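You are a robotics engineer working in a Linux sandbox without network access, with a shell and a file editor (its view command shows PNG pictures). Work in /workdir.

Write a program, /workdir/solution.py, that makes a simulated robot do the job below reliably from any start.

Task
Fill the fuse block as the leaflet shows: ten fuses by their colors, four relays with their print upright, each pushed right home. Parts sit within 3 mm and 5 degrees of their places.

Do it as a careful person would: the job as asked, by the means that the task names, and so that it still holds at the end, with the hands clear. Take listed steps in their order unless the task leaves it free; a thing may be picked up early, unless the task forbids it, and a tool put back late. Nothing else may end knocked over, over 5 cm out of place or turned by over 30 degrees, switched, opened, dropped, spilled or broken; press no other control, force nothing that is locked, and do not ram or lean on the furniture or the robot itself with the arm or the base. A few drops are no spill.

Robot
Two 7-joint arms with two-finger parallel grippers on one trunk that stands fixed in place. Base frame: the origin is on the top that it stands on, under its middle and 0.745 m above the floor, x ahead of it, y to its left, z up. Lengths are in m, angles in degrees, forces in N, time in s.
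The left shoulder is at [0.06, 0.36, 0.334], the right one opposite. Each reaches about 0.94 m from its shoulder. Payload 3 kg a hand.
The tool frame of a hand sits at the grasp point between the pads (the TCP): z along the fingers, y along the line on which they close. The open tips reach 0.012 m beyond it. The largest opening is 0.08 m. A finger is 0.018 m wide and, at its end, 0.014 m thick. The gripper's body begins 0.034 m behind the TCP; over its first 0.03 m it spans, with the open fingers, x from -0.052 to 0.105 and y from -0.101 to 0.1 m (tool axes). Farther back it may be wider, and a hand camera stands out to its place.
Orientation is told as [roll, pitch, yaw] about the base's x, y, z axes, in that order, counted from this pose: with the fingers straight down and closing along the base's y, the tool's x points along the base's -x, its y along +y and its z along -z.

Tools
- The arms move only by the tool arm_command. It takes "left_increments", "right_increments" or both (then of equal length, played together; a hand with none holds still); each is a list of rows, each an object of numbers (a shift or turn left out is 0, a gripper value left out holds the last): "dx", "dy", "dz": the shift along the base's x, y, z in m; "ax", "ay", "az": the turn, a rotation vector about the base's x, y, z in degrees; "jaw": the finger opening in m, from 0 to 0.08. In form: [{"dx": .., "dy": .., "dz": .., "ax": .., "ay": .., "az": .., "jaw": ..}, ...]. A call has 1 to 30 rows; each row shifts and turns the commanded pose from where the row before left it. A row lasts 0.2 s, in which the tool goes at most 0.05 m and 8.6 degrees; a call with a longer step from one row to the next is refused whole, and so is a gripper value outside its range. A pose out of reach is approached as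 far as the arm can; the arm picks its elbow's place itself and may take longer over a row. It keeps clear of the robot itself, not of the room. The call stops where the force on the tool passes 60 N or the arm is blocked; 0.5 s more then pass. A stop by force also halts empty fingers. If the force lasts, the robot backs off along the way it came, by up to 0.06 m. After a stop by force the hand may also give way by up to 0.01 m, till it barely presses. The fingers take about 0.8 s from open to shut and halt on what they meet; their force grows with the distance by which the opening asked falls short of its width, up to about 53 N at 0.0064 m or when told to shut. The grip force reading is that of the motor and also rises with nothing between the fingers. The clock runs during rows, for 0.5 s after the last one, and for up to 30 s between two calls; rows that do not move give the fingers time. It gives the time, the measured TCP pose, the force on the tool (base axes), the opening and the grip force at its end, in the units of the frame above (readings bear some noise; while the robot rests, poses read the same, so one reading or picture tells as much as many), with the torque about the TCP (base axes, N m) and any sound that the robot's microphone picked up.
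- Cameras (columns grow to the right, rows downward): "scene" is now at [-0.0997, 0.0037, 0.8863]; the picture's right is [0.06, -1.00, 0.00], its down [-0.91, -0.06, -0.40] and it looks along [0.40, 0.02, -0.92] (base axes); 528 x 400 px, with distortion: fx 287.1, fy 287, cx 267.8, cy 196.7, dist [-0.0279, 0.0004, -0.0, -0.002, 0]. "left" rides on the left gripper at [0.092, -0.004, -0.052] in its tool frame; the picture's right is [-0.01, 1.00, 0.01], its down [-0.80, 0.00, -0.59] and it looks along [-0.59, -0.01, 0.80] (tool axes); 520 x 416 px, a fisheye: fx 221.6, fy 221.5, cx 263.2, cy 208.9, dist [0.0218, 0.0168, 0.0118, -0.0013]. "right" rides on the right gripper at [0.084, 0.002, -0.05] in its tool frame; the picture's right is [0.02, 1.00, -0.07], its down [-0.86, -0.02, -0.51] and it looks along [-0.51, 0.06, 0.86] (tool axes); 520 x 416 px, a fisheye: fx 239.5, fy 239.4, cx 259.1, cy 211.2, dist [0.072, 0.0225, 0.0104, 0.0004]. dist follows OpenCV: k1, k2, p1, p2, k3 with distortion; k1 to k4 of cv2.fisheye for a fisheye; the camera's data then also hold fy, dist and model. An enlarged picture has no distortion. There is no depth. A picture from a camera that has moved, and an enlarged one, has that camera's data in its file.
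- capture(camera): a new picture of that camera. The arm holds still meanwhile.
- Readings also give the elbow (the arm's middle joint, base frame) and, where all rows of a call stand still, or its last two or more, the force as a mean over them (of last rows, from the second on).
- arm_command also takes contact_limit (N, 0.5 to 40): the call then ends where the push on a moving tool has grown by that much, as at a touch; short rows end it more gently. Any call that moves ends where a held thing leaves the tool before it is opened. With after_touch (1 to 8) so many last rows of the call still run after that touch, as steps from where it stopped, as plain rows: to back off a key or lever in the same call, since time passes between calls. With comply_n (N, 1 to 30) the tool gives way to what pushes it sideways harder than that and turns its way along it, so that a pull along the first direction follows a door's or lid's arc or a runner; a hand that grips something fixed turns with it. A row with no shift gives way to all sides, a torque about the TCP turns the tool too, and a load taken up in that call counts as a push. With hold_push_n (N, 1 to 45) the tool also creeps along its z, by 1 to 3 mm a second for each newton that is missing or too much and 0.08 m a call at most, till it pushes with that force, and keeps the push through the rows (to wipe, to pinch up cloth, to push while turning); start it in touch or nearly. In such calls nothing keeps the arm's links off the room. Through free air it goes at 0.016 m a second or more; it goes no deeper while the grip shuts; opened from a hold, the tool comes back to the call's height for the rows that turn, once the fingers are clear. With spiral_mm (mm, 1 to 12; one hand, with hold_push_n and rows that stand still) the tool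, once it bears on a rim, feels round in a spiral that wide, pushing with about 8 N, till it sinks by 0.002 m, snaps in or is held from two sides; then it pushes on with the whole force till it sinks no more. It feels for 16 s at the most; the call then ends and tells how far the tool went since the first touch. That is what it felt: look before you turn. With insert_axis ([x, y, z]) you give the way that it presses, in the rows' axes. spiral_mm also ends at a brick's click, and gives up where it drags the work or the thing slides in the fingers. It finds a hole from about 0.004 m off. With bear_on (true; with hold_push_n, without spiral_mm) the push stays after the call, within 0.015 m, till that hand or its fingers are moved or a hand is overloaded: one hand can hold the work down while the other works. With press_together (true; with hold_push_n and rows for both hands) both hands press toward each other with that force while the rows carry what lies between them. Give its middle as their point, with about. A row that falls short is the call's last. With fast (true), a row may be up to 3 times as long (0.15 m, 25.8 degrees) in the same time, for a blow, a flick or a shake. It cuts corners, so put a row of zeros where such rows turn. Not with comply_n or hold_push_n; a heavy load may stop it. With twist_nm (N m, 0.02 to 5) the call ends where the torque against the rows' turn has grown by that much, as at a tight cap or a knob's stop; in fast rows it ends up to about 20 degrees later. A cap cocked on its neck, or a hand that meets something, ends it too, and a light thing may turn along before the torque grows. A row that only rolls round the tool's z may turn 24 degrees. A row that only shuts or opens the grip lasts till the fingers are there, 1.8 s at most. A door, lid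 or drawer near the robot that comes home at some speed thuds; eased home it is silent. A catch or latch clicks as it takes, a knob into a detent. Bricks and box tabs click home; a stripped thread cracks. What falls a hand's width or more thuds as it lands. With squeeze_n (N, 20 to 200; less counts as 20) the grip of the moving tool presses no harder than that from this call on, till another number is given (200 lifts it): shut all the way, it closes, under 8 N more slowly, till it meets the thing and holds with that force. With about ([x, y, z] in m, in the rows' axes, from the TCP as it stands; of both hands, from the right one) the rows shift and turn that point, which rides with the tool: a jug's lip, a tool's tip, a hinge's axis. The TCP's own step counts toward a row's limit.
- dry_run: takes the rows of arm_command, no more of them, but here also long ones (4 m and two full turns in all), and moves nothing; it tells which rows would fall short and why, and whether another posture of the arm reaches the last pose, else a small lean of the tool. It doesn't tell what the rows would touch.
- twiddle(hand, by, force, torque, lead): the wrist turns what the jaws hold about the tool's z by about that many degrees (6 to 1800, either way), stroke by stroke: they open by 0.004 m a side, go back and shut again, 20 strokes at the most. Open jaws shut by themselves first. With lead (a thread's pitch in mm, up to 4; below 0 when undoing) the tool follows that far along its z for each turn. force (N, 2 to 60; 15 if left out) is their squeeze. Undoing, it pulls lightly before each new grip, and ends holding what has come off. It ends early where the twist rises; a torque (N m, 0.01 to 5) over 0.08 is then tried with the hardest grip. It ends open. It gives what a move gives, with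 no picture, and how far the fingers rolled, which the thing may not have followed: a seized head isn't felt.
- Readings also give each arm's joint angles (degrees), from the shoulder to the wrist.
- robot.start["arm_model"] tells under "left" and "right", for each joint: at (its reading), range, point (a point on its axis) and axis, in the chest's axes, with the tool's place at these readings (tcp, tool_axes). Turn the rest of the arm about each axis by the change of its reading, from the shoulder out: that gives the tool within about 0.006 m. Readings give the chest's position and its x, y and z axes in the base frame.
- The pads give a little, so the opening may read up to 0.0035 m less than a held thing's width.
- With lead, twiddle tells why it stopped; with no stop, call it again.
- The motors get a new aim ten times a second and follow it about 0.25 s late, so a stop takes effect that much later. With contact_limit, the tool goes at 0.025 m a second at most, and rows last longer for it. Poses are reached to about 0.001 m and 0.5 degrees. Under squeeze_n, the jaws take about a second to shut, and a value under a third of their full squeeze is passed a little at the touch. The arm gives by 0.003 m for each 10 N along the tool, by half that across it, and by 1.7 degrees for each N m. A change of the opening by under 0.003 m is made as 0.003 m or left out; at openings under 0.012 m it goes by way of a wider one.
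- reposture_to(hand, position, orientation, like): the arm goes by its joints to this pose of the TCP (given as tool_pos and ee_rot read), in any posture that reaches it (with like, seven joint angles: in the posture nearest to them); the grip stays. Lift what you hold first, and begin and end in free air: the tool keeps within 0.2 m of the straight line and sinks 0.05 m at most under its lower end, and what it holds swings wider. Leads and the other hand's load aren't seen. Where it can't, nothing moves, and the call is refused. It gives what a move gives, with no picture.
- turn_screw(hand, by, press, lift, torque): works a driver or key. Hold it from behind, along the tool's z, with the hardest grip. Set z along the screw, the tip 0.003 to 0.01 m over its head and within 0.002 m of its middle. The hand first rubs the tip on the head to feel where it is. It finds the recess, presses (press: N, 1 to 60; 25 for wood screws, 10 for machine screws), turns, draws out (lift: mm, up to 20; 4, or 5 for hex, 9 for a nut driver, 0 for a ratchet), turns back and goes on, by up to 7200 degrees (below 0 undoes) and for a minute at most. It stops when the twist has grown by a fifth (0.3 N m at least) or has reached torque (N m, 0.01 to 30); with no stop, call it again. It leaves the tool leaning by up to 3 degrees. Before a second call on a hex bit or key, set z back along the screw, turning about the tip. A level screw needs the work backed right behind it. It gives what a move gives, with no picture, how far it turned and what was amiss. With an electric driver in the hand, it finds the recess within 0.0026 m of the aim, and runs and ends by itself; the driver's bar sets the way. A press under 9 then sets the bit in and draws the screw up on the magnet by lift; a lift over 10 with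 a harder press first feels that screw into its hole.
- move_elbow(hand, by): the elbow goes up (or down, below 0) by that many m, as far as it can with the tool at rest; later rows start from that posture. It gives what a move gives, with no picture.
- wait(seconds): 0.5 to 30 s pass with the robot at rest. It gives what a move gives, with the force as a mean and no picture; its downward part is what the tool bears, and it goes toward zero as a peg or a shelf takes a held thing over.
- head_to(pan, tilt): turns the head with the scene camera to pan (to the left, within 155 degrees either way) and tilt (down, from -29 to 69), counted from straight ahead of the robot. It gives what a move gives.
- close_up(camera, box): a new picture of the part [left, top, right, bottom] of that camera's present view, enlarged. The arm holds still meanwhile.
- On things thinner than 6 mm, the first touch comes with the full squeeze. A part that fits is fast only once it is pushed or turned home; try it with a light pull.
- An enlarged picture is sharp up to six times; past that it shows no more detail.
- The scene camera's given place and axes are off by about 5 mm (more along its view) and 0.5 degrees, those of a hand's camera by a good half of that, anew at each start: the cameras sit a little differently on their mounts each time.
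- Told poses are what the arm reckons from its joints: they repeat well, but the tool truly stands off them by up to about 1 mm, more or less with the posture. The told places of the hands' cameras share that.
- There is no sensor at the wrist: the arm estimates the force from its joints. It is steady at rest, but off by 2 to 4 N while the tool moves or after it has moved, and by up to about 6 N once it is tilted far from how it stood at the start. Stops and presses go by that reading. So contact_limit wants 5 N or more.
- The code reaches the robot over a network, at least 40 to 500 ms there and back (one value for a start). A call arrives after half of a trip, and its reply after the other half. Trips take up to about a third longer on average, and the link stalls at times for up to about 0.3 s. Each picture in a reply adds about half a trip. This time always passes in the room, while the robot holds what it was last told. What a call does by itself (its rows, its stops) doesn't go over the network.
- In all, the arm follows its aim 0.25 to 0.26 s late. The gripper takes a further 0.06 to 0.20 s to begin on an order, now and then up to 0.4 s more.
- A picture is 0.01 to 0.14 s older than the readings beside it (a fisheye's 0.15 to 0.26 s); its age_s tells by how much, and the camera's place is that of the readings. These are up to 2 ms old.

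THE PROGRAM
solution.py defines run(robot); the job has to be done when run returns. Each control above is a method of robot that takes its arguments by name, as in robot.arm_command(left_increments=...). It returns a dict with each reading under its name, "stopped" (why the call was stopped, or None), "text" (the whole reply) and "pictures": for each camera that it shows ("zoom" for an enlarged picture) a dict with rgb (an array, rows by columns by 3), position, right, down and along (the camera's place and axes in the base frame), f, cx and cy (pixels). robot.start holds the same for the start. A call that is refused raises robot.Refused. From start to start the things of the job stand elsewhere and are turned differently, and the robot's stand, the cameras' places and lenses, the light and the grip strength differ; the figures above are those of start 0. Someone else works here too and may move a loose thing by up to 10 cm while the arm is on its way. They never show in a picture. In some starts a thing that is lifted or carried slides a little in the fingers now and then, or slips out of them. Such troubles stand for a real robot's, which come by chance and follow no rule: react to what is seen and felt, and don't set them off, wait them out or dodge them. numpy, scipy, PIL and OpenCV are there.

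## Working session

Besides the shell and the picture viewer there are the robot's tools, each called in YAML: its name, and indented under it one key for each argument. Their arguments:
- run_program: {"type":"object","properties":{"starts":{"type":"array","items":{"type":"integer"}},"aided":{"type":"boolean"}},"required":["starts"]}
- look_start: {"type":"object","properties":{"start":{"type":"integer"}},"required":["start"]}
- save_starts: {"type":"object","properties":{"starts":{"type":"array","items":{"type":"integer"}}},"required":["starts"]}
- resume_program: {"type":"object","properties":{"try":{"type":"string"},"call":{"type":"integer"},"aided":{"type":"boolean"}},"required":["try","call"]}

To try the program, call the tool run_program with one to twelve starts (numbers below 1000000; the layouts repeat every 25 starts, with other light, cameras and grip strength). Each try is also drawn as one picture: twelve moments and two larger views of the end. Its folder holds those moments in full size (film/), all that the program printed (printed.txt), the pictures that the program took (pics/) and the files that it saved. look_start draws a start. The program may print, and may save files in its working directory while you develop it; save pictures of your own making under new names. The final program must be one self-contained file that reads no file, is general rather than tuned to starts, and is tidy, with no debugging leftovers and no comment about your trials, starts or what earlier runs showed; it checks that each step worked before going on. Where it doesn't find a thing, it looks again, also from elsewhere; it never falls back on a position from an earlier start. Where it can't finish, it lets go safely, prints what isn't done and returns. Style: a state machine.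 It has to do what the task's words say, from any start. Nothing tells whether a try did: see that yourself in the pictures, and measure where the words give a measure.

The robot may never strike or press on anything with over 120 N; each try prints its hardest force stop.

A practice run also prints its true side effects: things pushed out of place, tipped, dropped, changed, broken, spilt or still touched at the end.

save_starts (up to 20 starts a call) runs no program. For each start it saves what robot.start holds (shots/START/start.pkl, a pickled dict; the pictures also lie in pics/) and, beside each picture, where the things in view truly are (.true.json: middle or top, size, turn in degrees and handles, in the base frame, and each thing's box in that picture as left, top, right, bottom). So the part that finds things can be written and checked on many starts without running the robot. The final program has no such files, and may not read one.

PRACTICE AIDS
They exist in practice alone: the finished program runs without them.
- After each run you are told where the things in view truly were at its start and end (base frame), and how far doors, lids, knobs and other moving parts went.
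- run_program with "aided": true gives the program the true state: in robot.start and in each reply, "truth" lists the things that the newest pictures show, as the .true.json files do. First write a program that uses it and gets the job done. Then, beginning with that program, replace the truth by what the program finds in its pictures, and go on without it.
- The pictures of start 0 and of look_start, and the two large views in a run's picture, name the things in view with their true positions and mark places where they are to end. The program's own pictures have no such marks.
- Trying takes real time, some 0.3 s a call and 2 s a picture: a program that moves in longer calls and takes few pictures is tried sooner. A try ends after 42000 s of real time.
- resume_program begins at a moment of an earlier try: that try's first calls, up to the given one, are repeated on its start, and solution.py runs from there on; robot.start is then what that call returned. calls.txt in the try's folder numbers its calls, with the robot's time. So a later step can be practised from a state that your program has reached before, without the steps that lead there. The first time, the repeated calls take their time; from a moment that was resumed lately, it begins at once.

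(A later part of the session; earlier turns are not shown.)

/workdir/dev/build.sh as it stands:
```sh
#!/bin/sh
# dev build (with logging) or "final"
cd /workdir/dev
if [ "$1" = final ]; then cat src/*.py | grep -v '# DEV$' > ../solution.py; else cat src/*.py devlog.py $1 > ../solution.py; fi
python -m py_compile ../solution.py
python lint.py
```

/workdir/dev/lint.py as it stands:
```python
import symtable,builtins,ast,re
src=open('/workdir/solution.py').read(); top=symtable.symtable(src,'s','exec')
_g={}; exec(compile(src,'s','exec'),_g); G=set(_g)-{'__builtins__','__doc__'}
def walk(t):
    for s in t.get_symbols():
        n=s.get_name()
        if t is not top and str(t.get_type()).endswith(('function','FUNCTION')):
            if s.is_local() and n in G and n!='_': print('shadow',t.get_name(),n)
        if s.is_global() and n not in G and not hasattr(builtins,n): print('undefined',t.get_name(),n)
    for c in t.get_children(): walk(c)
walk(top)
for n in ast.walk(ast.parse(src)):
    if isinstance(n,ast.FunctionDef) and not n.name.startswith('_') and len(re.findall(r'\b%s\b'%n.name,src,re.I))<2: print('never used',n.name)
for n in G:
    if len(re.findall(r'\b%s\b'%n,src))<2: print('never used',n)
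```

View /workdir/dev/t.png

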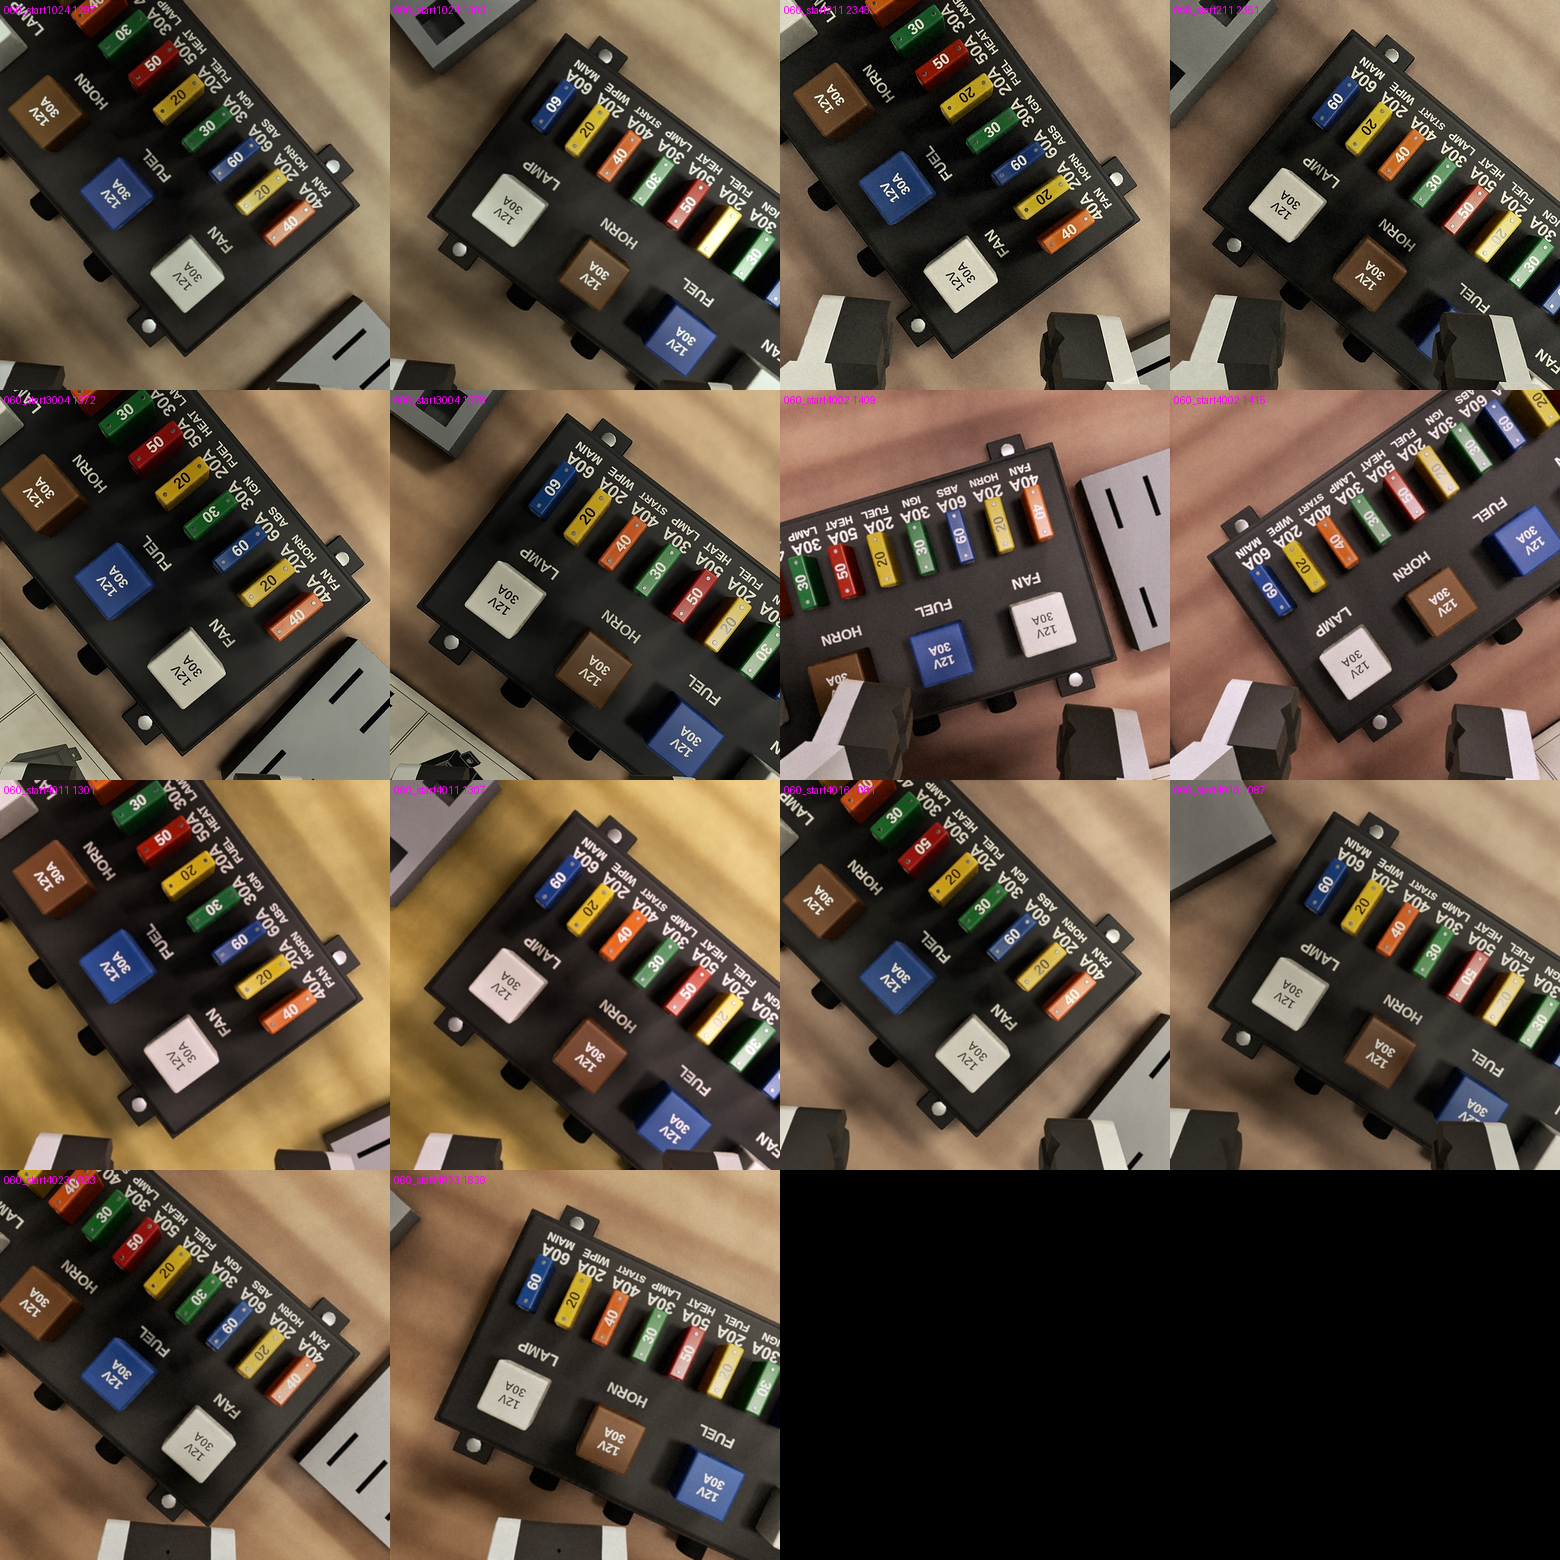

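```bash
cd /workdir/dev; grep -E "^(PLAN|TROUBLE|== (SURVEY|DRAG))" ../runs/060_start211/log.txt | head -48 | cut -c1-130 | grep -v "^== DRAG"; cat src/h_plan.py | sed -n 1,140p
```

```text
== SURVEY 
== SURVEY 
PLAN relay 3 from the left early pinch left 6.5 [ 0.141 -0.205  0.004] [0.026 0.097 0.   ]
== SURVEY relay 3 from the left
== SURVEY relay 3 from the left
PLAN relay 1 from the left  pinch right 22.9 [ 0.175 -0.298  0.004] [ 0.013 -0.099  0.   ]
TROUBLE DRAG the right arm would fall short
== SURVEY relay 1 from the left
== SURVEY relay 1 from the left
PLAN relay 1 from the left  wipe right 26.5 [ 0.175 -0.298  0.005] [ 0.013 -0.099  0.   ]
PLAN relay 1 from the left  pinch right 22.5 [ 0.187 -0.394  0.005] [0.013 0.048 0.   ]
PLAN relay 1 from the left  pinch left 24.3 [ 0.2   -0.345  0.005] [-0.003  0.025  0.   ]
== SURVEY relay 1 from the left
PLAN relay 1 from the left  pinch left 24.5 [ 0.191 -0.328  0.005] [0.013 0.022 0.   ]
PLAN relay 1 from the left  pinch left 25.7 [ 0.199 -0.314  0.005] [-0.013 -0.048  0.   ]
PLAN relay 1 from the left  pinch right 27.3 [ 0.187 -0.363  0.005] [-0.013 -0.048  0.   ]
== SURVEY relay 1 from the left
PLAN relay 1 from the left  pinch right 11.7 [ 0.167 -0.416  0.005] [ 0.097 -0.026  0.   ]
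== SURVEY relay 1 from the left
== SURVEY relay 1 from the left
PLAN relay 1 from the left  pinch right 9.7 [ 0.17  -0.418  0.005] [ 0.097 -0.026  0.   ]
== SURVEY relay 1 from the left
== SURVEY relay 1 from the left
PLAN relay 1 from the left  fit right 3.0 [ 0.267 -0.443  0.005] [0. 0. 0.]
PLAN relay 2 from the left  fit right 1.0 [ 0.393 -0.441  0.004] [0. 0. 0.]
PLAN relay 3 from the left  move left 3.8 [ 0.17  -0.112  0.003] [0. 0. 0.]
PLAN relay 3 from the left  fit right 1.0 [0.16  0.007 0.003] [0. 0. 0.]
PLAN relay 4 from the left  move left 4.4 [ 0.412 -0.366  0.005] [0. 0. 0.]
PLAN relay 4 from the left  fit right 0.4 [0.41  0.136 0.004] [0. 0. 0.]
PLAN fuse 2 from the left  fit right 1.1 [0.257 0.164 0.018] [0. 0. 0.]
PLAN fuse 5 from the left  fit right 1.3 [0.25  0.141 0.019] [0. 0. 0.]
PLAN fuse 9 from the left  fit left 1.2 [0.305 0.1   0.019] [0. 0. 0.]
PLAN fuse 4 from the left  move right 3.9 [ 0.421 -0.117 -0.005] [0. 0. 0.]
PLAN fuse 4 from the left  fit right 0.7 [ 0.411  0.136 -0.004] [0. 0. 0.]
PLAN fuse 7 from the left  fit right 2.8 [ 0.258  0.001 -0.005] [0. 0. 0.]
PLAN fuse 1 from the left  fit right 0.7 [ 0.468 -0.017 -0.004] [0. 0. 0.]
PLAN fuse 8 from the left  fit right 1.7 [ 0.534  0.019 -0.006] [0. 0. 0.]
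PLAN fuse 6 from the left  fit right 1.5 [0.244 0.117 0.019] [0. 0. 0.]


@dataclass(eq=False)
class Part:
    shape: Shape
    pose: Pose
    score: float
    colour: np.ndarray
    print_read: bool = False


def precedence(score, shape):
    """Which of two fits at one place counts. The top of a relay alone looks much like a fuse."""
    return score + 0.1 * (shape.name == "relay")


class Scene:
    """What is known of the things on the table."""

    def __init__(self, block, sheets):
        self.block, self.sheets = block, sheets
        self.shapes = {"fuse": fuse_shape(block.scale), "relay": relay_shape(block.scale)}
        self.seats, self.parts, self.racks, self.bulky, self.clutter, self.misses = [], [], [], [], [], []
        self.spots, self.foreseeing = None, False
        # The hands meet beside the block, so that a part that slips doesn't fall among the seated ones.
        y = block.pose.p[1]
        self.meeting = np.array([0.35, np.clip(y - np.copysign(0.25, y), -0.13, 0.13), 0.17])

    @contextmanager
    def filled_up(self):
        """Within this, the block takes up the room that it will once it is full."""
        self.foreseeing = True
        yield
        self.foreseeing = False

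    def home(self, seat):
        """The pose of a part that is right home in a seat."""
        place = self.block.at(SEATS[seat.kind][seat.number])
        return Pose(place + self.shapes[seat.kind].half[2] * UP, self.block.pose.R)

    def add(self, part):
        """Note a part that was seen, unless a better fit is known at its place."""
        rivals = [other for other in self.parts if part and other.pose.gap(part.pose)[0] < 0.014]
        if part and all(precedence(part.score, part.shape) > precedence(other.score, other.shape) for other in rivals):
            self.parts = [other for other in self.parts if other not in rivals] + [part]

    def remove(self, part):
        self.parts = [other for other in self.parts if other is not part]

    def doubt(self, part):
        """It grows as a part's fit gets poorer, and with each time that nothing was got at its place."""
        return max(0, 0.6 - part.score + 0.1 * sum(np.linalg.norm(part.pose.p - miss) < 0.01 for miss in self.misses))

    def sure(self, part):
        return self.doubt(part) < 0.125

    def matches(self):
        """For each empty seat the loose part of its colour, as far as there is one."""
        seats = [seat for seat in self.seats if not seat.filled]
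        gaps = np.array([[colour_gap(seat.colour, part.colour) + 9 * (seat.kind != part.shape.name) for part in self.parts]
                         for seat in seats]).reshape(len(seats), len(self.parts))
        doubt = np.array([self.doubt(part) for part in self.parts])
        costs = np.where((gaps < 0.6) & (doubt < 0.45), gaps + doubt, 9)
        return {seats[i]: self.parts[j] for i, j in zip(*linear_sum_assignment(costs)) if costs[i, j] < 9}

    def complete(self, surely=False):
        """Whether a part is known for each empty seat."""
        known = [part for part in self.matches().values() if not surely or self.sure(part)]
        return len(known) == sum(not seat.filled for seat in self.seats)

    def seat_for(self, part):
        return next((seat for seat, match in self.matches().items() if match is part), None)

    def seated(self, full=False):
        return [Box(self.home(seat), self.shapes[seat.kind].half) for seat in self.seats if seat.filled or full]

    def solids(self):
        """Boxes for all that has a known shape, but for the loose parts."""
        return TRUNK + [sheet.box for sheet in self.sheets] + self.block.boxes + self.racks + self.bulky + self.seated(self.foreseeing)

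    def fits_body(self, shape, pose):
        """Whether there is room for the body of a loose part at pose."""
        outside = pose.p[2] > self.block.table and min(box.distance(pose.p) for box in self.solids()) > 2 * MM
        return outside and box_gaps([pose], shape.boxes(Pose())[:1], self.block.boxes + self.racks + self.seated())[0] > -5 * MM

    def fits_pins(self, shape, pose):
        """Whether there is room for its pins. They go into a rack anywhere, but into the block only at a seat."""
        pins = shape.boxes(Pose())[1]
        at_seat = np.linalg.norm((self.block.at(SEATS[shape.name]) - pose(pins.pose.p))[:, :2], axis=1).min() < 7 * MM
        return box_gaps([pose], [pins], self.seated() + ([] if at_seat else self.block.boxes[:1]))[0] > -5 * MM

    def off_table(self, point):
        """How far a point is from those that are known to be well inside the table's edges."""
        return np.linalg.norm((self.spots - point)[:, :2], axis=1).min()

    def screens(self, centre):
        """The boxes that may hide something at centre."""
        return [Box(box.pose, box.half - MM) for box in self.solids()[len(TRUNK):] if 0 < box.distance(centre) < 0.07]

    def loose(self, without=None):
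        return [box for part in self.parts if part is not without for box in part.shape.boxes(part.pose)]

    def obstacles(self, without=None):
        return self.solids() + self.clutter + self.loose(without)

    def room(self, tools, opening, without=None):
        """How far a hand at each of these poses is from the table and all things on it, and from closing on a seated part."""
        table, hand = [Box(Pose([0, 0, self.block.table - 0.1]), np.array([2, 2, 0.1]))], hand_boxes(opening)
        bite = Box(Pose(hand[0].pose.p * UP), np.array([PAD_HALF, opening / 2, hand[0].half[2]]))
        return np.min([box_gaps(tools, hand, self.obstacles(without)), box_gaps(tools, [bite], self.seated()),
                       box_gaps(tools, hand[6:], table), box_gaps(tools, hand[:6], table) + 4 * MM], 0)


# ---------------------------------------------------------------- grips
# A grip is the tool's pose in the frame of the part that it holds.

TIP, PAD_BACK, PAD_HALF = 12.3 * MM, 6 * MM, 9 * MM
TRAVEL_HEIGHT = 0.1
GIVE = 0.014  # how far the arm gives under a firm push


def hand_boxes(opening):
    """Six boxes for the fingers, then those for the rest of the hand, in the tool's frame."""
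    inner = opening / 2 / MM
    spans = [((-wide, wide), (side * inner, side * (inner + thick)), along) for side in (1, -1)
             for wide, thick, along in ((9, 14.5, (-6, 12.3)), (10, 20, (-13, -6)), (11, 27, (-34, -13)))]
    spans += [((-24, 24), (-103, 103), (-130, -32)), ((-54, -24), (-20, 20), (-85, -43)),
              ((73, 103), (-25, 25), (-90, -47)), ((103, 115), (-25, 25), (-90, -58)),
              ((24, 73), (-20, 20), (-95, -65)),
              ((-46, 46), (-46, 46), (-250, -105))]
    return [Box(Pose(ends.mean(1)), np.ptp(ends, axis=1) / 2) for ends in np.array(spans) * MM]


def pad_reach(R, direction):
    """How far the pads of a tool with axes R reach beyond the TCP in a direction."""
    across, _, along = direction @ R
    return PAD_HALF * abs(across) + max(TIP * along, -PAD_BACK * along)


def above(tool):
```

```bash
cd /workdir; dev/build.sh | grep -v "undefined top"
```

```text
(no output)
```

run_program:
  starts: [5000,5001,5003,5005,5006,5007,5008,5009,5010,5012,5013,5014]

```text
start 5000: the program ran to its end; ended at 2591 s after 1423 calls; force stops 1, the hardest at 63 N; side effects: none; picture: runs/061_start5000/film.png
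truly, at the start (base frame, m): maxi fuse middle [0.168, 0.21, 0.0], turned 95.0 degrees; maxi fuse middle [0.22, 0.262, 0.0], turned 90.0 degrees; maxi fuse middle [0.299, 0.153, 0.018], turned 7.0 degrees; maxi fuse middle [0.202, 0.065, 0.0], turned -23.0 degrees; maxi fuse middle [0.283, 0.233, 0.0], turned -81.0 degrees; maxi fuse middle [0.319, 0.286, 0.0], turned 160.0 degrees; maxi fuse middle [0.236, 0.12, 0.018], turned -168.0 degrees; maxi fuse middle [0.347, 0.155, 0.0], turned 96.0 degrees; maxi fuse middle [0.351, 0.116, 0.0], turned 168.0 degrees; cube relay middle [0.274, -0.216, 0.009], turned 150.0 degrees; cube relay middle [0.27, -0.334, 0.021], turned 81.0 degrees; cube relay middle [0.464, -0.249, 0.009], turned -156.0 degrees; cube relay middle [0.385, -0.25, 0.009], turned 160.0 degrees; leaflet middle [0.535, 0.082, 0.132], turned -95.0 degrees; outlet nut middle [0.364, 0.339, 0.001], turned -105.0 degrees; outlet nut middle [0.407, 0.432, 0.001], turned -41.0 degrees
truly, at the end (base frame, m): maxi fuse middle [0.274, -0.06, 0.04], turned -173.0 degrees; maxi fuse middle [0.285, -0.149, 0.04], turned -173.0 degrees; maxi fuse middle [0.266, 0.006, 0.04], turned -173.0 degrees; maxi fuse middle [0.279, -0.105, 0.04], turned 7.0 degrees; maxi fuse middle [0.271, -0.039, 0.04], turned -173.0 degrees; maxi fuse middle [0.282, -0.127, 0.04], turned -173.0 degrees; maxi fuse middle [0.263, 0.028, 0.04], turned -173.0 degrees; maxi fuse middle [0.277, -0.083, 0.04], turned -173.0 degrees; maxi fuse middle [0.287, -0.171, 0.04], turned -173.0 degrees; maxi fuse middle [0.269, -0.016, 0.04], turned 7.0 degrees; cube relay middle [0.337, -0.093, 0.043], turned 7.0 degrees; cube relay middle [0.343, -0.148, 0.043], turned 7.0 degrees; cube relay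 middle [0.323, 0.02, 0.043], turned 7.0 degrees; cube relay middle [0.33, -0.036, 0.043], turned 7.0 degrees; water outlet middle [0.343, 0.592, 0.02], turned -60.0 degrees; leaflet middle [0.534, 0.584, 0.132], turned -83.0 degrees
Done: all fuses and relays are right home.

start 5001: the program ran to its end; ended at 2440 s after 1376 calls; force stops 5, the hardest at 136 N; side effects: none; picture: runs/061_start5001/film.png
truly, at the start (base frame, m): maxi fuse middle [0.222, -0.238, -0.006], turned -30.0 degrees; maxi fuse middle [0.289, -0.11, -0.006], turned 177.0 degrees; maxi fuse middle [0.364, -0.291, 0.012], turned 173.0 degrees; maxi fuse middle [0.367, -0.267, 0.012], turned -7.0 degrees; maxi fuse middle [0.302, -0.283, 0.012], turned 173.0 degrees; maxi fuse middle [0.501, -0.221, -0.006], turned -169.0 degrees; maxi fuse middle [0.509, -0.123, -0.006], turned -142.0 degrees; maxi fuse middle [0.444, -0.18, -0.006], turned 124.0 degrees; maxi fuse middle [0.308, -0.236, 0.012], turned 172.0 degrees; maxi fuse middle [0.305, -0.26, 0.012], turned -2.0 degrees; cube relay middle [0.225, -0.524, 0.004], turned 3.0 degrees; cube relay middle [0.22, -0.688, 0.004], turned -168.0 degrees; cube relay middle [0.305, -0.626, 0.004], turned -127.0 degrees; cube relay middle [0.398, -0.752, 0.004], turned -23.0 degrees; outlet nut middle [0.51, -0.035, -0.004], turned -59.0 degrees; leaflet middle [0.615, -0.532, 0.122], turned -99.0 degrees
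truly, at the end (base frame, m): maxi fuse middle [0.352, -0.454, 0.033], turned -174.0 degrees; maxi fuse middle [0.361, -0.537, 0.032], turned 6.0 degrees; maxi fuse middle [0.345, -0.392, 0.033], turned -174.0 degrees; maxi fuse middle [0.349, -0.433, 0.033], turned -174.0 degrees; maxi fuse middle [0.356, -0.496, 0.032], turned -174.0 degrees; maxi fuse middle [0.342, -0.371, 0.032], turned -174.0 degrees; maxi fuse middle [0.359, -0.516, 0.032], turned 6.0 degrees; maxi fuse middle [0.354, -0.475, 0.032], turned 6.0 degrees; maxi fuse middle [0.347, -0.412, 0.032], turned -174.0 degrees; maxi fuse middle [0.363, -0.558, 0.032], turned 6.0 degrees; cube relay middle [0.41, -0.485, 0.035], turned 7.0 degrees; cube relay middle [0.416, -0.537, 0.035], turned 7.0 degrees; cube relay middle [0.399, -0.379, 0.035], turned 6.0 degrees; cube relay middle [0.405, -0.432, 0.035], turned 7.0 degrees; relay holder middle [0.402, -0.674, -0.001], turned -64.0 degrees; leaflet middle [0.615, -0.532, 0.122], turned -99.0 degrees
Done: all fuses and relays are right home.

start 5003: the program ran to its end; ended at 2668 s after 1577 calls; force stops 1, the hardest at 60 N; side effects: none; picture: runs/061_start5003/film.png
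truly, at the start (base frame, m): maxi fuse middle [0.108, -0.004, -0.005], turned -68.0 degrees; maxi fuse middle [0.177, 0.133, -0.005], turned 96.0 degrees; maxi fuse middle [0.201, -0.058, -0.005], turned -122.0 degrees; maxi fuse middle [0.195, 0.056, -0.005], turned -8.0 degrees; maxi fuse middle [0.26, 0.008, -0.005], turned 126.0 degrees; maxi fuse middle [0.42, 0.043, -0.005], turned -27.0 degrees; maxi fuse middle [0.34, 0.101, 0.013], turned -1.0 degrees; maxi fuse middle [0.34, 0.077, 0.013], turned 179.0 degrees; maxi fuse middle [0.34, 0.125, 0.013], turned -4.0 degrees; maxi fuse middle [0.36, 0.006, -0.005], turned 177.0 degrees; cube relay middle [0.18, -0.232, 0.005], turned 77.0 degrees; cube relay middle [0.185, -0.319, 0.005], turned -101.0 degrees; cube relay middle [0.432, -0.284, 0.005], turned 111.0 degrees; cube relay middle [0.395, -0.395, 0.005], turned -67.0 degrees; outlet nut middle [0.421, 0.243, -0.003], turned -67.0 degrees; rusty thermostat middle [0.34, 0.257, 0.023], turned -94.0 degrees
truly, at the end (base frame, m): maxi fuse middle [0.297, -0.117, 0.034], turned 179.0 degrees; maxi fuse middle [0.298, -0.053, 0.034], turned -1.0 degrees; maxi fuse middle [0.295, -0.202, 0.034], turned 179.0 degrees; maxi fuse middle [0.296, -0.159, 0.034], turned 179.0 degrees; maxi fuse middle [0.297, -0.096, 0.034], turned 179.0 degrees; maxi fuse middle [0.298, -0.032, 0.034], turned 179.0 degrees; maxi fuse middle [0.296, -0.181, 0.034], turned -1.0 degrees; maxi fuse middle [0.296, -0.138, 0.034], turned 179.0 degrees; maxi fuse middle [0.297, -0.075, 0.034], turned -1.0 degrees; maxi fuse middle [0.295, -0.223, 0.034], turned 179.0 degrees; cube relay middle [0.352, -0.155, 0.037], turned -1.0 degrees; cube relay middle [0.351, -0.209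, 0.037], turned -1.0 degrees; cube relay middle [0.354, -0.048, 0.037], turned -1.0 degrees; cube relay middle [0.353, -0.101, 0.037], turned 0.0 degrees; scrap dish middle [0.318, 0.712, 0.006], turned -96.0 degrees; water outlet middle [0.449, 0.504, 0.015], turned -50.0 degrees
Done: all fuses and relays are right home.

start 5005: the program ran to its end; ended at 1867 s after 1166 calls; force stops 0; side effects: none; picture: runs/061_start5005/film.png
truly, at the start (base frame, m): maxi fuse middle [0.324, 0.181, 0.002], turned -107.0 degrees; maxi fuse middle [0.179, 0.097, 0.02], turned -148.0 degrees; maxi fuse middle [0.36, 0.105, 0.002], turned -33.0 degrees; maxi fuse middle [0.168, 0.035, 0.002], turned 22.0 degrees; maxi fuse middle [0.391, 0.317, 0.002], turned -60.0 degrees; maxi fuse middle [0.496, 0.216, 0.002], turned 60.0 degrees; maxi fuse middle [0.232, 0.13, 0.02], turned 37.0 degrees; maxi fuse middle [0.382, 0.221, 0.002], turned -88.0 degrees; maxi fuse middle [0.389, 0.174, 0.002], turned -78.0 degrees; cube relay middle [0.267, -0.252, 0.011], turned -69.0 degrees; cube relay middle [0.192, -0.245, 0.011], turned 126.0 degrees; cube relay middle [0.445, -0.275, 0.011], turned 79.0 degrees; cube relay middle [0.379, -0.284, 0.022], turned -5.0 degrees; leaflet middle [0.597, -0.08, 0.14], turned -89.0 degrees; outlet nut middle [0.438, 0.341, 0.004], turned -120.0 degrees; outlet nut middle [0.47, 0.407, 0.004], turned -39.0 degrees
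truly, at the end (base frame, m): maxi fuse middle [0.306, 0.022, 0.04], turned -175.0 degrees; maxi fuse middle [0.32, -0.123, 0.04], turned -175.0 degrees; maxi fuse middle [0.312, -0.04, 0.04], turned -175.0 degrees; maxi fuse middle [0.31, -0.019, 0.04], turned -175.0 degrees; maxi fuse middle [0.316, -0.081, 0.04], turned 5.0 degrees; maxi fuse middle [0.318, -0.102, 0.04], turned -175.0 degrees; maxi fuse middle [0.304, 0.043, 0.04], turned 5.0 degrees; maxi fuse middle [0.314, -0.061, 0.04], turned 5.0 degrees; maxi fuse middle [0.321, -0.143, 0.04], turned -175.0 degrees; maxi fuse middle [0.308, 0.001, 0.04], turned -175.0 degrees; cube relay middle [0.369, -0.072, 0.044], turned 5.0 degrees; cube relay middle [0.375, -0.124, 0.043], turned 5.0 degrees; cube relay middle [0.36, 0.034, 0.043], turned 5.0 degrees; cube relay middle [0.365, -0.019, 0.043], turned 5.0 degrees; water outlet middle [0.398, 0.625, 0.022], turned -75.0 degrees; leaflet middle [0.589, 0.597, 0.14], turned -85.0 degrees
Done: all fuses and relays are right home.

start 5006: the program ran to its end; ended at 2930 s after 1902 calls; force stops 0; side effects: none; picture: runs/061_start5006/film.png
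truly, at the start (base frame, m): maxi fuse middle [0.088, 0.141, -0.004], turned 3.0 degrees; maxi fuse middle [0.165, 0.229, -0.004], turned 178.0 degrees; maxi fuse middle [0.298, 0.175, 0.013], turned -168.0 degrees; maxi fuse middle [0.128, 0.04, -0.004], turned 48.0 degrees; maxi fuse middle [0.067, 0.05, -0.004], turned -86.0 degrees; maxi fuse middle [0.234, 0.168, 0.013], turned 7.0 degrees; maxi fuse middle [0.26, 0.269, -0.004], turned -13.0 degrees; maxi fuse middle [0.292, 0.224, 0.013], turned 7.0 degrees; maxi fuse middle [0.301, 0.151, 0.013], turned -169.0 degrees; maxi fuse middle [0.322, 0.096, -0.004], turned 13.0 degrees; cube relay middle [0.235, -0.237, 0.005], turned -119.0 degrees; cube relay middle [0.158, -0.227, 0.005], turned -49.0 degrees; cube relay middle [0.404, -0.212, 0.016], turned 62.0 degrees; cube relay middle [0.268, -0.303, 0.005], turned 166.0 degrees; leaflet middle [0.562, -0.025, 0.134], turned -73.0 degrees; outlet nut middle [0.402, 0.365, -0.003], turned -75.0 degrees
truly, at the end (base frame, m): maxi fuse middle [0.284, -0.124, 0.035], turned -173.0 degrees; maxi fuse middle [0.274, -0.038, 0.035], turned 7.0 degrees; maxi fuse middle [0.266, 0.026, 0.035], turned -173.0 degrees; maxi fuse middle [0.271, -0.017, 0.035], turned -173.0 degrees; maxi fuse middle [0.279, -0.081, 0.035], turned 7.0 degrees; maxi fuse middle [0.281, -0.102, 0.035], turned 7.0 degrees; maxi fuse middle [0.264, 0.047, 0.035], turned -173.0 degrees; maxi fuse middle [0.276, -0.06, 0.035], turned 7.0 degrees; maxi fuse middle [0.286, -0.145, 0.035], turned -173.0 degrees; maxi fuse middle [0.269, 0.004, 0.035], turned -173.0 degrees; cube relay middle [0.334, -0.07, 0.038], turned 7.0 degrees; cube relay middle [0.341, -0.124, 0.038], turned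 6.0 degrees; cube relay middle [0.322, 0.039, 0.038], turned 6.0 degrees; cube relay middle [0.328, -0.015, 0.038], turned 7.0 degrees; water outlet middle [0.333, 0.625, 0.016], turned -67.0 degrees; leaflet middle [0.536, 0.606, 0.134], turned -83.0 degrees
Done: all fuses and relays are right home.

start 5007: the program ran to its end; ended at 2260 s after 1334 calls; force stops 0; side effects: none; picture: runs/061_start5007/film.png
truly, at the start (base frame, m): maxi fuse middle [0.344, 0.237, 0.004], turned -61.0 degrees; maxi fuse middle [0.239, 0.211, 0.004], turned -97.0 degrees; maxi fuse middle [0.121, -0.008, 0.004], turned -7.0 degrees; maxi fuse middle [0.232, 0.135, 0.004], turned 82.0 degrees; maxi fuse middle [0.291, 0.04, 0.021], turned 179.0 degrees; maxi fuse middle [0.415, 0.196, 0.004], turned 131.0 degrees; maxi fuse middle [0.355, 0.086, 0.021], turned -1.0 degrees; maxi fuse middle [0.354, 0.039, 0.021], turned -176.0 degrees; maxi fuse middle [0.354, 0.062, 0.021], turned 179.0 degrees; maxi fuse middle [0.355, 0.11, 0.021], turned 179.0 degrees; cube relay middle [0.176, -0.15, 0.013], turned 14.0 degrees; cube relay middle [0.22, -0.384, 0.024], turned 54.0 degrees; cube relay middle [0.438, -0.251, 0.013], turned 133.0 degrees; cube relay middle [0.303, -0.279, 0.013], turned 77.0 degrees; leaflet middle [0.588, -0.071, 0.127], turned -94.0 degrees; leaflet middle [0.675, 0.473, 0.127], turned -94.0 degrees
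truly, at the end (base frame, m): maxi fuse middle [0.301, -0.048, 0.042], turned 176.0 degrees; maxi fuse middle [0.29, -0.194, 0.042], turned 176.0 degrees; maxi fuse middle [0.297, -0.111, 0.042], turned 176.0 degrees; maxi fuse middle [0.298, -0.09, 0.042], turned 176.0 degrees; maxi fuse middle [0.294, -0.152, 0.042], turned 176.0 degrees; maxi fuse middle [0.292, -0.173, 0.042], turned 176.0 degrees; maxi fuse middle [0.303, -0.027, 0.042], turned -4.0 degrees; maxi fuse middle [0.295, -0.131, 0.042], turned 176.0 degrees; maxi fuse middle [0.289, -0.215, 0.042], turned 176.0 degrees; maxi fuse middle [0.3, -0.069, 0.042], turned 176.0 degrees; cube relay middle [0.349, -0.152, 0.045], turned -5.0 degrees; cube relay middle [0.357, -0.045, 0.045], turned -4.0 degrees; cube relay middle [0.345, -0.205, 0.045], turned -4.0 degrees; cube relay middle [0.353, -0.098, 0.045], turned -4.0 degrees; scrap dish middle [0.358, 0.712, 0.015], turned -131.0 degrees; carrier gasket middle [0.469, 0.634, 0.003], turned -129.0 degrees
Done: all fuses and relays are right home.

start 5008: the program ran to its end; ended at 1713 s after 1083 calls; force stops 0; side effects: none; picture: runs/061_start5008/film.png
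truly, at the start (base frame, m): maxi fuse middle [0.168, 0.188, 0.001], turned 104.0 degrees; maxi fuse middle [0.289, 0.14, 0.018], turned -175.0 degrees; maxi fuse middle [0.207, 0.036, 0.001], turned 134.0 degrees; maxi fuse middle [0.17, 0.111, 0.001], turned 171.0 degrees; maxi fuse middle [0.253, -0.097, 0.001], turned 87.0 degrees; maxi fuse middle [0.491, 0.271, 0.001], turned -71.0 degrees; maxi fuse middle [0.425, 0.116, 0.001], turned 139.0 degrees; maxi fuse middle [0.357, 0.076, 0.018], turned 5.0 degrees; maxi fuse middle [0.355, 0.099, 0.018], turned -175.0 degrees; maxi fuse middle [0.352, 0.123, 0.018], turned 6.0 degrees; cube relay middle [0.239, -0.322, 0.01], turned -146.0 degrees; cube relay middle [0.327, -0.339, 0.021], turned 159.0 degrees; cube relay middle [0.476, -0.262, 0.01], turned -147.0 degrees; cube relay middle [0.505, -0.31, 0.01], turned 1.0 degrees; leaflet middle [0.642, -0.045, 0.14], turned -89.0 degrees; outlet nut middle [0.412, 0.399, 0.003], turned -82.0 degrees
truly, at the end (base frame, m): maxi fuse middle [0.335, -0.169, 0.039], turned -173.0 degrees; maxi fuse middle [0.319, -0.026, 0.039], turned -173.0 degrees; maxi fuse middle [0.326, -0.088, 0.039], turned -173.0 degrees; maxi fuse middle [0.33, -0.128, 0.039], turned -173.0 degrees; maxi fuse middle [0.324, -0.067, 0.039], turned 7.0 degrees; maxi fuse middle [0.317, -0.006, 0.039], turned -173.0 degrees; maxi fuse middle [0.333, -0.149, 0.039], turned -173.0 degrees; maxi fuse middle [0.328, -0.108, 0.039], turned 7.0 degrees; maxi fuse middle [0.321, -0.047, 0.039], turned -173.0 degrees; maxi fuse middle [0.337, -0.189, 0.039], turned 7.0 degrees; cube relay middle [0.384, -0.117, 0.041], turned 6.0 degrees; cube relay middle [0.372, -0.014, 0.041], turned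 6.0 degrees; cube relay middle [0.39, -0.169, 0.041], turned 6.0 degrees; cube relay middle [0.378, -0.066, 0.041], turned 6.0 degrees; water outlet middle [0.401, 0.559, 0.022], turned -63.0 degrees; leaflet middle [0.588, 0.556, 0.14], turned -83.0 degrees
Done: all fuses and relays are right home.

start 5009: the program ran to its end; ended at 2442 s after 1431 calls; force stops 0; side effects: none; picture: runs/061_start5009/film.png
truly, at the start (base frame, m): maxi fuse middle [0.258, 0.231, -0.002], turned -130.0 degrees; maxi fuse middle [0.271, 0.146, 0.016], turned -172.0 degrees; maxi fuse middle [0.337, 0.155, 0.016], turned -172.0 degrees; maxi fuse middle [0.341, 0.044, -0.002], turned -16.0 degrees; maxi fuse middle [0.282, 0.07, 0.016], turned -172.0 degrees; maxi fuse middle [0.506, 0.112, -0.002], turned 131.0 degrees; maxi fuse middle [0.274, 0.121, 0.016], turned -172.0 degrees; maxi fuse middle [0.427, 0.158, -0.002], turned -117.0 degrees; maxi fuse middle [0.413, 0.069, -0.002], turned 93.0 degrees; maxi fuse middle [0.453, -0.011, -0.002], turned 112.0 degrees; cube relay middle [0.185, -0.306, 0.007], turned 95.0 degrees; cube relay middle [0.468, -0.244, 0.007], turned 167.0 degrees; cube relay middle [0.429, -0.332, 0.007], turned 135.0 degrees; leaflet middle [0.611, -0.178, 0.122], turned -92.0 degrees; outlet nut middle [0.463, 0.276, -0.001], turned -45.0 degrees; leaflet middle [0.65, 0.503, 0.122], turned -93.0 degrees
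truly, at the end (base frame, m): maxi fuse middle [0.285, -0.089, 0.038], turned 177.0 degrees; maxi fuse middle [0.281, -0.178, 0.038], turned 177.0 degrees; maxi fuse middle [0.288, -0.022, 0.038], turned 177.0 degrees; maxi fuse middle [0.286, -0.067, 0.038], turned -3.0 degrees; maxi fuse middle [0.283, -0.134, 0.038], turned 177.0 degrees; maxi fuse middle [0.282, -0.156, 0.038], turned 177.0 degrees; maxi fuse middle [0.289, 0.0, 0.038], turned 177.0 degrees; maxi fuse middle [0.284, -0.111, 0.038], turned 177.0 degrees; maxi fuse middle [0.287, -0.044, 0.038], turned 177.0 degrees; maxi fuse middle [0.28, -0.201, 0.038], turned 177.0 degrees; cube relay middle [0.342, -0.131, 0.041], turned -2.0 degrees; cube relay middle [0.347, -0.018, 0.042], turned -3.0 degrees; cube relay middle [0.339, -0.188, 0.041], turned -3.0 degrees; cube relay middle [0.345, -0.075, 0.041], turned -3.0 degrees; scrap dish middle [0.32, 0.74, 0.008], turned -127.0 degrees; water outlet middle [0.468, 0.488, 0.017], turned -133.0 degrees
Done: all fuses and relays are right home.

start 5010: the program ran to its end; ended at 2517 s after 1532 calls; force stops 0; side effects: none; picture: runs/061_start5010/film.png
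truly, at the start (base frame, m): maxi fuse middle [0.233, 0.224, -0.005], turned 148.0 degrees; maxi fuse middle [0.308, 0.143, 0.012], turned 177.0 degrees; maxi fuse middle [0.309, 0.119, 0.012], turned -3.0 degrees; maxi fuse middle [0.307, 0.166, 0.012], turned 3.0 degrees; maxi fuse middle [0.272, -0.036, -0.005], turned 158.0 degrees; maxi fuse middle [0.458, 0.231, -0.005], turned -3.0 degrees; maxi fuse middle [0.434, 0.179, -0.005], turned -5.0 degrees; maxi fuse middle [0.454, 0.121, -0.005], turned -9.0 degrees; maxi fuse middle [0.465, 0.055, -0.005], turned -113.0 degrees; maxi fuse middle [0.369, 0.062, -0.005], turned 70.0 degrees; cube relay middle [0.193, -0.188, 0.015], turned 100.0 degrees; cube relay middle [0.246, -0.323, 0.004], turned 113.0 degrees; cube relay middle [0.377, -0.308, 0.004], turned 43.0 degrees; cube relay middle [0.433, -0.353, 0.004], turned -101.0 degrees; leaflet middle [0.623, -0.028, 0.122], turned -84.0 degrees; leaflet middle [0.671, 0.54, 0.122], turned -91.0 degrees
truly, at the end (base frame, m): maxi fuse middle [0.327, -0.147, 0.032], turned -1.0 degrees; maxi fuse middle [0.33, -0.004, 0.032], turned 179.0 degrees; maxi fuse middle [0.329, -0.065, 0.032], turned -1.0 degrees; maxi fuse middle [0.329, -0.045, 0.032], turned -1.0 degrees; maxi fuse middle [0.328, -0.106, 0.032], turned 179.0 degrees; maxi fuse middle [0.33, 0.017, 0.032], turned -1.0 degrees; maxi fuse middle [0.328, -0.126, 0.032], turned 179.0 degrees; maxi fuse middle [0.328, -0.086, 0.032], turned 179.0 degrees; maxi fuse middle [0.329, -0.024, 0.032], turned 179.0 degrees; maxi fuse middle [0.327, -0.167, 0.032], turned 179.0 degrees; cube relay middle [0.382, -0.102, 0.035], turned -1.0 degrees; cube relay middle [0.381, -0.154, 0.035], turned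 -1.0 degrees; cube relay middle [0.383, 0.002, 0.035], turned -1.0 degrees; cube relay middle [0.383, -0.05, 0.035], turned -1.0 degrees; water outlet middle [0.471, 0.58, 0.015], turned -63.0 degrees; scrap dish middle [0.321, 0.772, 0.006], turned -117.0 degrees
Done: all fuses and relays are right home.

start 5012: the program ran to its end; ended at 1957 s after 1209 calls; force stops 1, the hardest at 60 N; side effects: none; picture: runs/061_start5012/film.png
truly, at the start (base frame, m): maxi fuse middle [0.216, 0.235, -0.001], turned 136.0 degrees; maxi fuse middle [0.371, 0.072, 0.017], turned -12.0 degrees; maxi fuse middle [0.143, 0.031, -0.001], turned 74.0 degrees; maxi fuse middle [0.223, 0.038, -0.001], turned -164.0 degrees; maxi fuse middle [0.322, 0.043, -0.001], turned -26.0 degrees; maxi fuse middle [0.444, 0.214, -0.001], turned -6.0 degrees; maxi fuse middle [0.447, 0.093, -0.001], turned -110.0 degrees; maxi fuse middle [0.325, 0.156, 0.017], turned -12.0 degrees; maxi fuse middle [0.376, 0.095, 0.017], turned 163.0 degrees; maxi fuse middle [0.382, 0.119, 0.017], turned 168.0 degrees; cube relay middle [0.218, -0.243, 0.008], turned -94.0 degrees; cube relay middle [0.25, -0.374, 0.008], turned 60.0 degrees; cube relay middle [0.334, -0.241, 0.008], turned -38.0 degrees; cube relay middle [0.314, -0.386, 0.008], turned -8.0 degrees; outlet nut middle [0.504, 0.286, 0.001], turned -53.0 degrees; leaflet middle [0.626, -0.119, 0.138], turned -100.0 degrees
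truly, at the end (base frame, m): maxi fuse middle [0.321, -0.085, 0.038], turned 179.0 degrees; maxi fuse middle [0.322, -0.021, 0.038], turned -1.0 degrees; maxi fuse middle [0.32, -0.17, 0.038], turned 179.0 degrees; maxi fuse middle [0.322, -0.063, 0.038], turned 179.0 degrees; maxi fuse middle [0.32, -0.127, 0.038], turned 179.0 degrees; maxi fuse middle [0.323, 0.0, 0.038], turned -1.0 degrees; maxi fuse middle [0.32, -0.148, 0.038], turned 179.0 degrees; maxi fuse middle [0.321, -0.106, 0.038], turned -1.0 degrees; maxi fuse middle [0.322, -0.042, 0.038], turned 179.0 degrees; maxi fuse middle [0.319, -0.191, 0.038], turned 179.0 degrees; cube relay middle [0.376, -0.123, 0.041], turned -1.0 degrees; cube relay middle [0.376, -0.177, 0.041], turned -1.0 degrees; cube relay middle [0.378, -0.015, 0.041], turned -1.0 degrees; cube relay middle [0.377, -0.069, 0.041], turned -1.0 degrees; scrap dish middle [0.361, 0.77, 0.009], turned -107.0 degrees; water outlet middle [0.481, 0.493, 0.019], turned -78.0 degrees
Done: all fuses and relays are right home.

start 5013: the program ran to its end; ended at 1961 s after 1246 calls; force stops 0; side effects: none; picture: runs/061_start5013/film.png
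truly, at the start (base frame, m): maxi fuse middle [0.251, 0.274, -0.004], turned -21.0 degrees; maxi fuse middle [0.123, 0.144, -0.004], turned 105.0 degrees; maxi fuse middle [0.353, 0.131, 0.014], turned -16.0 degrees; maxi fuse middle [0.286, 0.119, 0.014], turned -14.0 degrees; maxi fuse middle [0.186, 0.017, -0.004], turned -74.0 degrees; maxi fuse middle [0.408, 0.236, -0.004], turned 176.0 degrees; maxi fuse middle [0.443, 0.17, -0.004], turned -102.0 degrees; maxi fuse middle [0.291, 0.143, 0.014], turned 169.0 degrees; maxi fuse middle [0.349, 0.107, 0.014], turned 174.0 degrees; maxi fuse middle [0.434, 0.106, -0.004], turned 156.0 degrees; cube relay middle [0.228, -0.204, 0.005], turned 53.0 degrees; cube relay middle [0.222, -0.306, 0.005], turned 127.0 degrees; cube relay middle [0.492, -0.242, 0.005], turned 114.0 degrees; cube relay middle [0.471, -0.315, 0.005], turned -122.0 degrees; leaflet middle [0.652, -0.134, 0.131], turned -91.0 degrees; outlet nut middle [0.496, 0.348, -0.003], turned -113.0 degrees
truly, at the end (base frame, m): maxi fuse middle [0.321, -0.061, 0.035], turned -177.0 degrees; maxi fuse middle [0.326, -0.146, 0.035], turned -177.0 degrees; maxi fuse middle [0.318, 0.003, 0.035], turned 3.0 degrees; maxi fuse middle [0.324, -0.103, 0.035], turned 3.0 degrees; maxi fuse middle [0.32, -0.04, 0.035], turned 3.0 degrees; maxi fuse middle [0.316, 0.024, 0.035], turned -177.0 degrees; maxi fuse middle [0.325, -0.125, 0.035], turned -177.0 degrees; maxi fuse middle [0.322, -0.082, 0.035], turned -177.0 degrees; maxi fuse middle [0.319, -0.019, 0.035], turned -177.0 degrees; maxi fuse middle [0.327, -0.167, 0.035], turned -177.0 degrees; cube relay middle [0.379, -0.095, 0.038], turned 2.0 degrees; cube relay middle [0.382, -0.149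, 0.038], turned 3.0 degrees; cube relay middle [0.373, 0.013, 0.038], turned 3.0 degrees; cube relay middle [0.376, -0.041, 0.038], turned 3.0 degrees; water outlet middle [0.438, 0.543, 0.016], turned -127.0 degrees; new thermostat middle [0.272, 0.407, 0.025], turned -116.0 degrees
Done: all fuses and relays are right home.

start 5014: the program ran to its end; ended at 1908 s after 1190 calls; force stops 0; side effects: none; picture: runs/061_start5014/film.png
truly, at the start (base frame, m): maxi fuse middle [0.159, 0.116, 0.018], turned -165.0 degrees; maxi fuse middle [0.171, 0.237, 0.0], turned 92.0 degrees; maxi fuse middle [0.235, 0.085, 0.018], turned -165.0 degrees; maxi fuse middle [0.146, 0.165, 0.018], turned 10.0 degrees; maxi fuse middle [0.21, -0.089, 0.0], turned 176.0 degrees; maxi fuse middle [0.312, 0.133, 0.0], turned 172.0 degrees; maxi fuse middle [0.308, 0.264, 0.0], turned 156.0 degrees; maxi fuse middle [0.323, 0.196, 0.0], turned 81.0 degrees; maxi fuse middle [0.4, 0.08, 0.0], turned 150.0 degrees; maxi fuse middle [0.165, 0.092, 0.018], turned 15.0 degrees; cube relay middle [0.452, -0.201, 0.009], turned 153.0 degrees; cube relay middle [0.468, -0.332, 0.009], turned -131.0 degrees; leaflet middle [0.557, 0.571, 0.127], turned -84.0 degrees; leaflet middle [0.575, 0.034, 0.127], turned -83.0 degrees; outlet nut middle [0.418, 0.461, 0.001], turned -121.0 degrees; outlet nut middle [0.364, 0.317, 0.001], turned -44.0 degrees
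truly, at the end (base frame, m): maxi fuse middle [0.282, -0.005, 0.04], turned -174.0 degrees; maxi fuse middle [0.289, -0.071, 0.04], turned -174.0 degrees; maxi fuse middle [0.299, -0.158, 0.04], turned -174.0 degrees; maxi fuse middle [0.287, -0.049, 0.04], turned 6.0 degrees; maxi fuse middle [0.294, -0.114, 0.04], turned -174.0 degrees; maxi fuse middle [0.297, -0.136, 0.04], turned -174.0 degrees; maxi fuse middle [0.28, 0.017, 0.04], turned -174.0 degrees; maxi fuse middle [0.292, -0.092, 0.04], turned -174.0 degrees; maxi fuse middle [0.301, -0.18, 0.04], turned -174.0 degrees; maxi fuse middle [0.285, -0.027, 0.04], turned 6.0 degrees; cube relay middle [0.351, -0.103, 0.043], turned 6.0 degrees; cube relay middle [0.339, 0.008, 0.043], turned 6.0 degrees; cube relay middle [0.357, -0.159, 0.043], turned 7.0 degrees; cube relay middle [0.345, -0.047, 0.043], turned 6.0 degrees; water outlet middle [0.389, 0.584, 0.02], turned -27.0 degrees; leaflet middle [0.557, 0.571, 0.127], turned -84.0 degrees
Done: all fuses and relays are right home.
```

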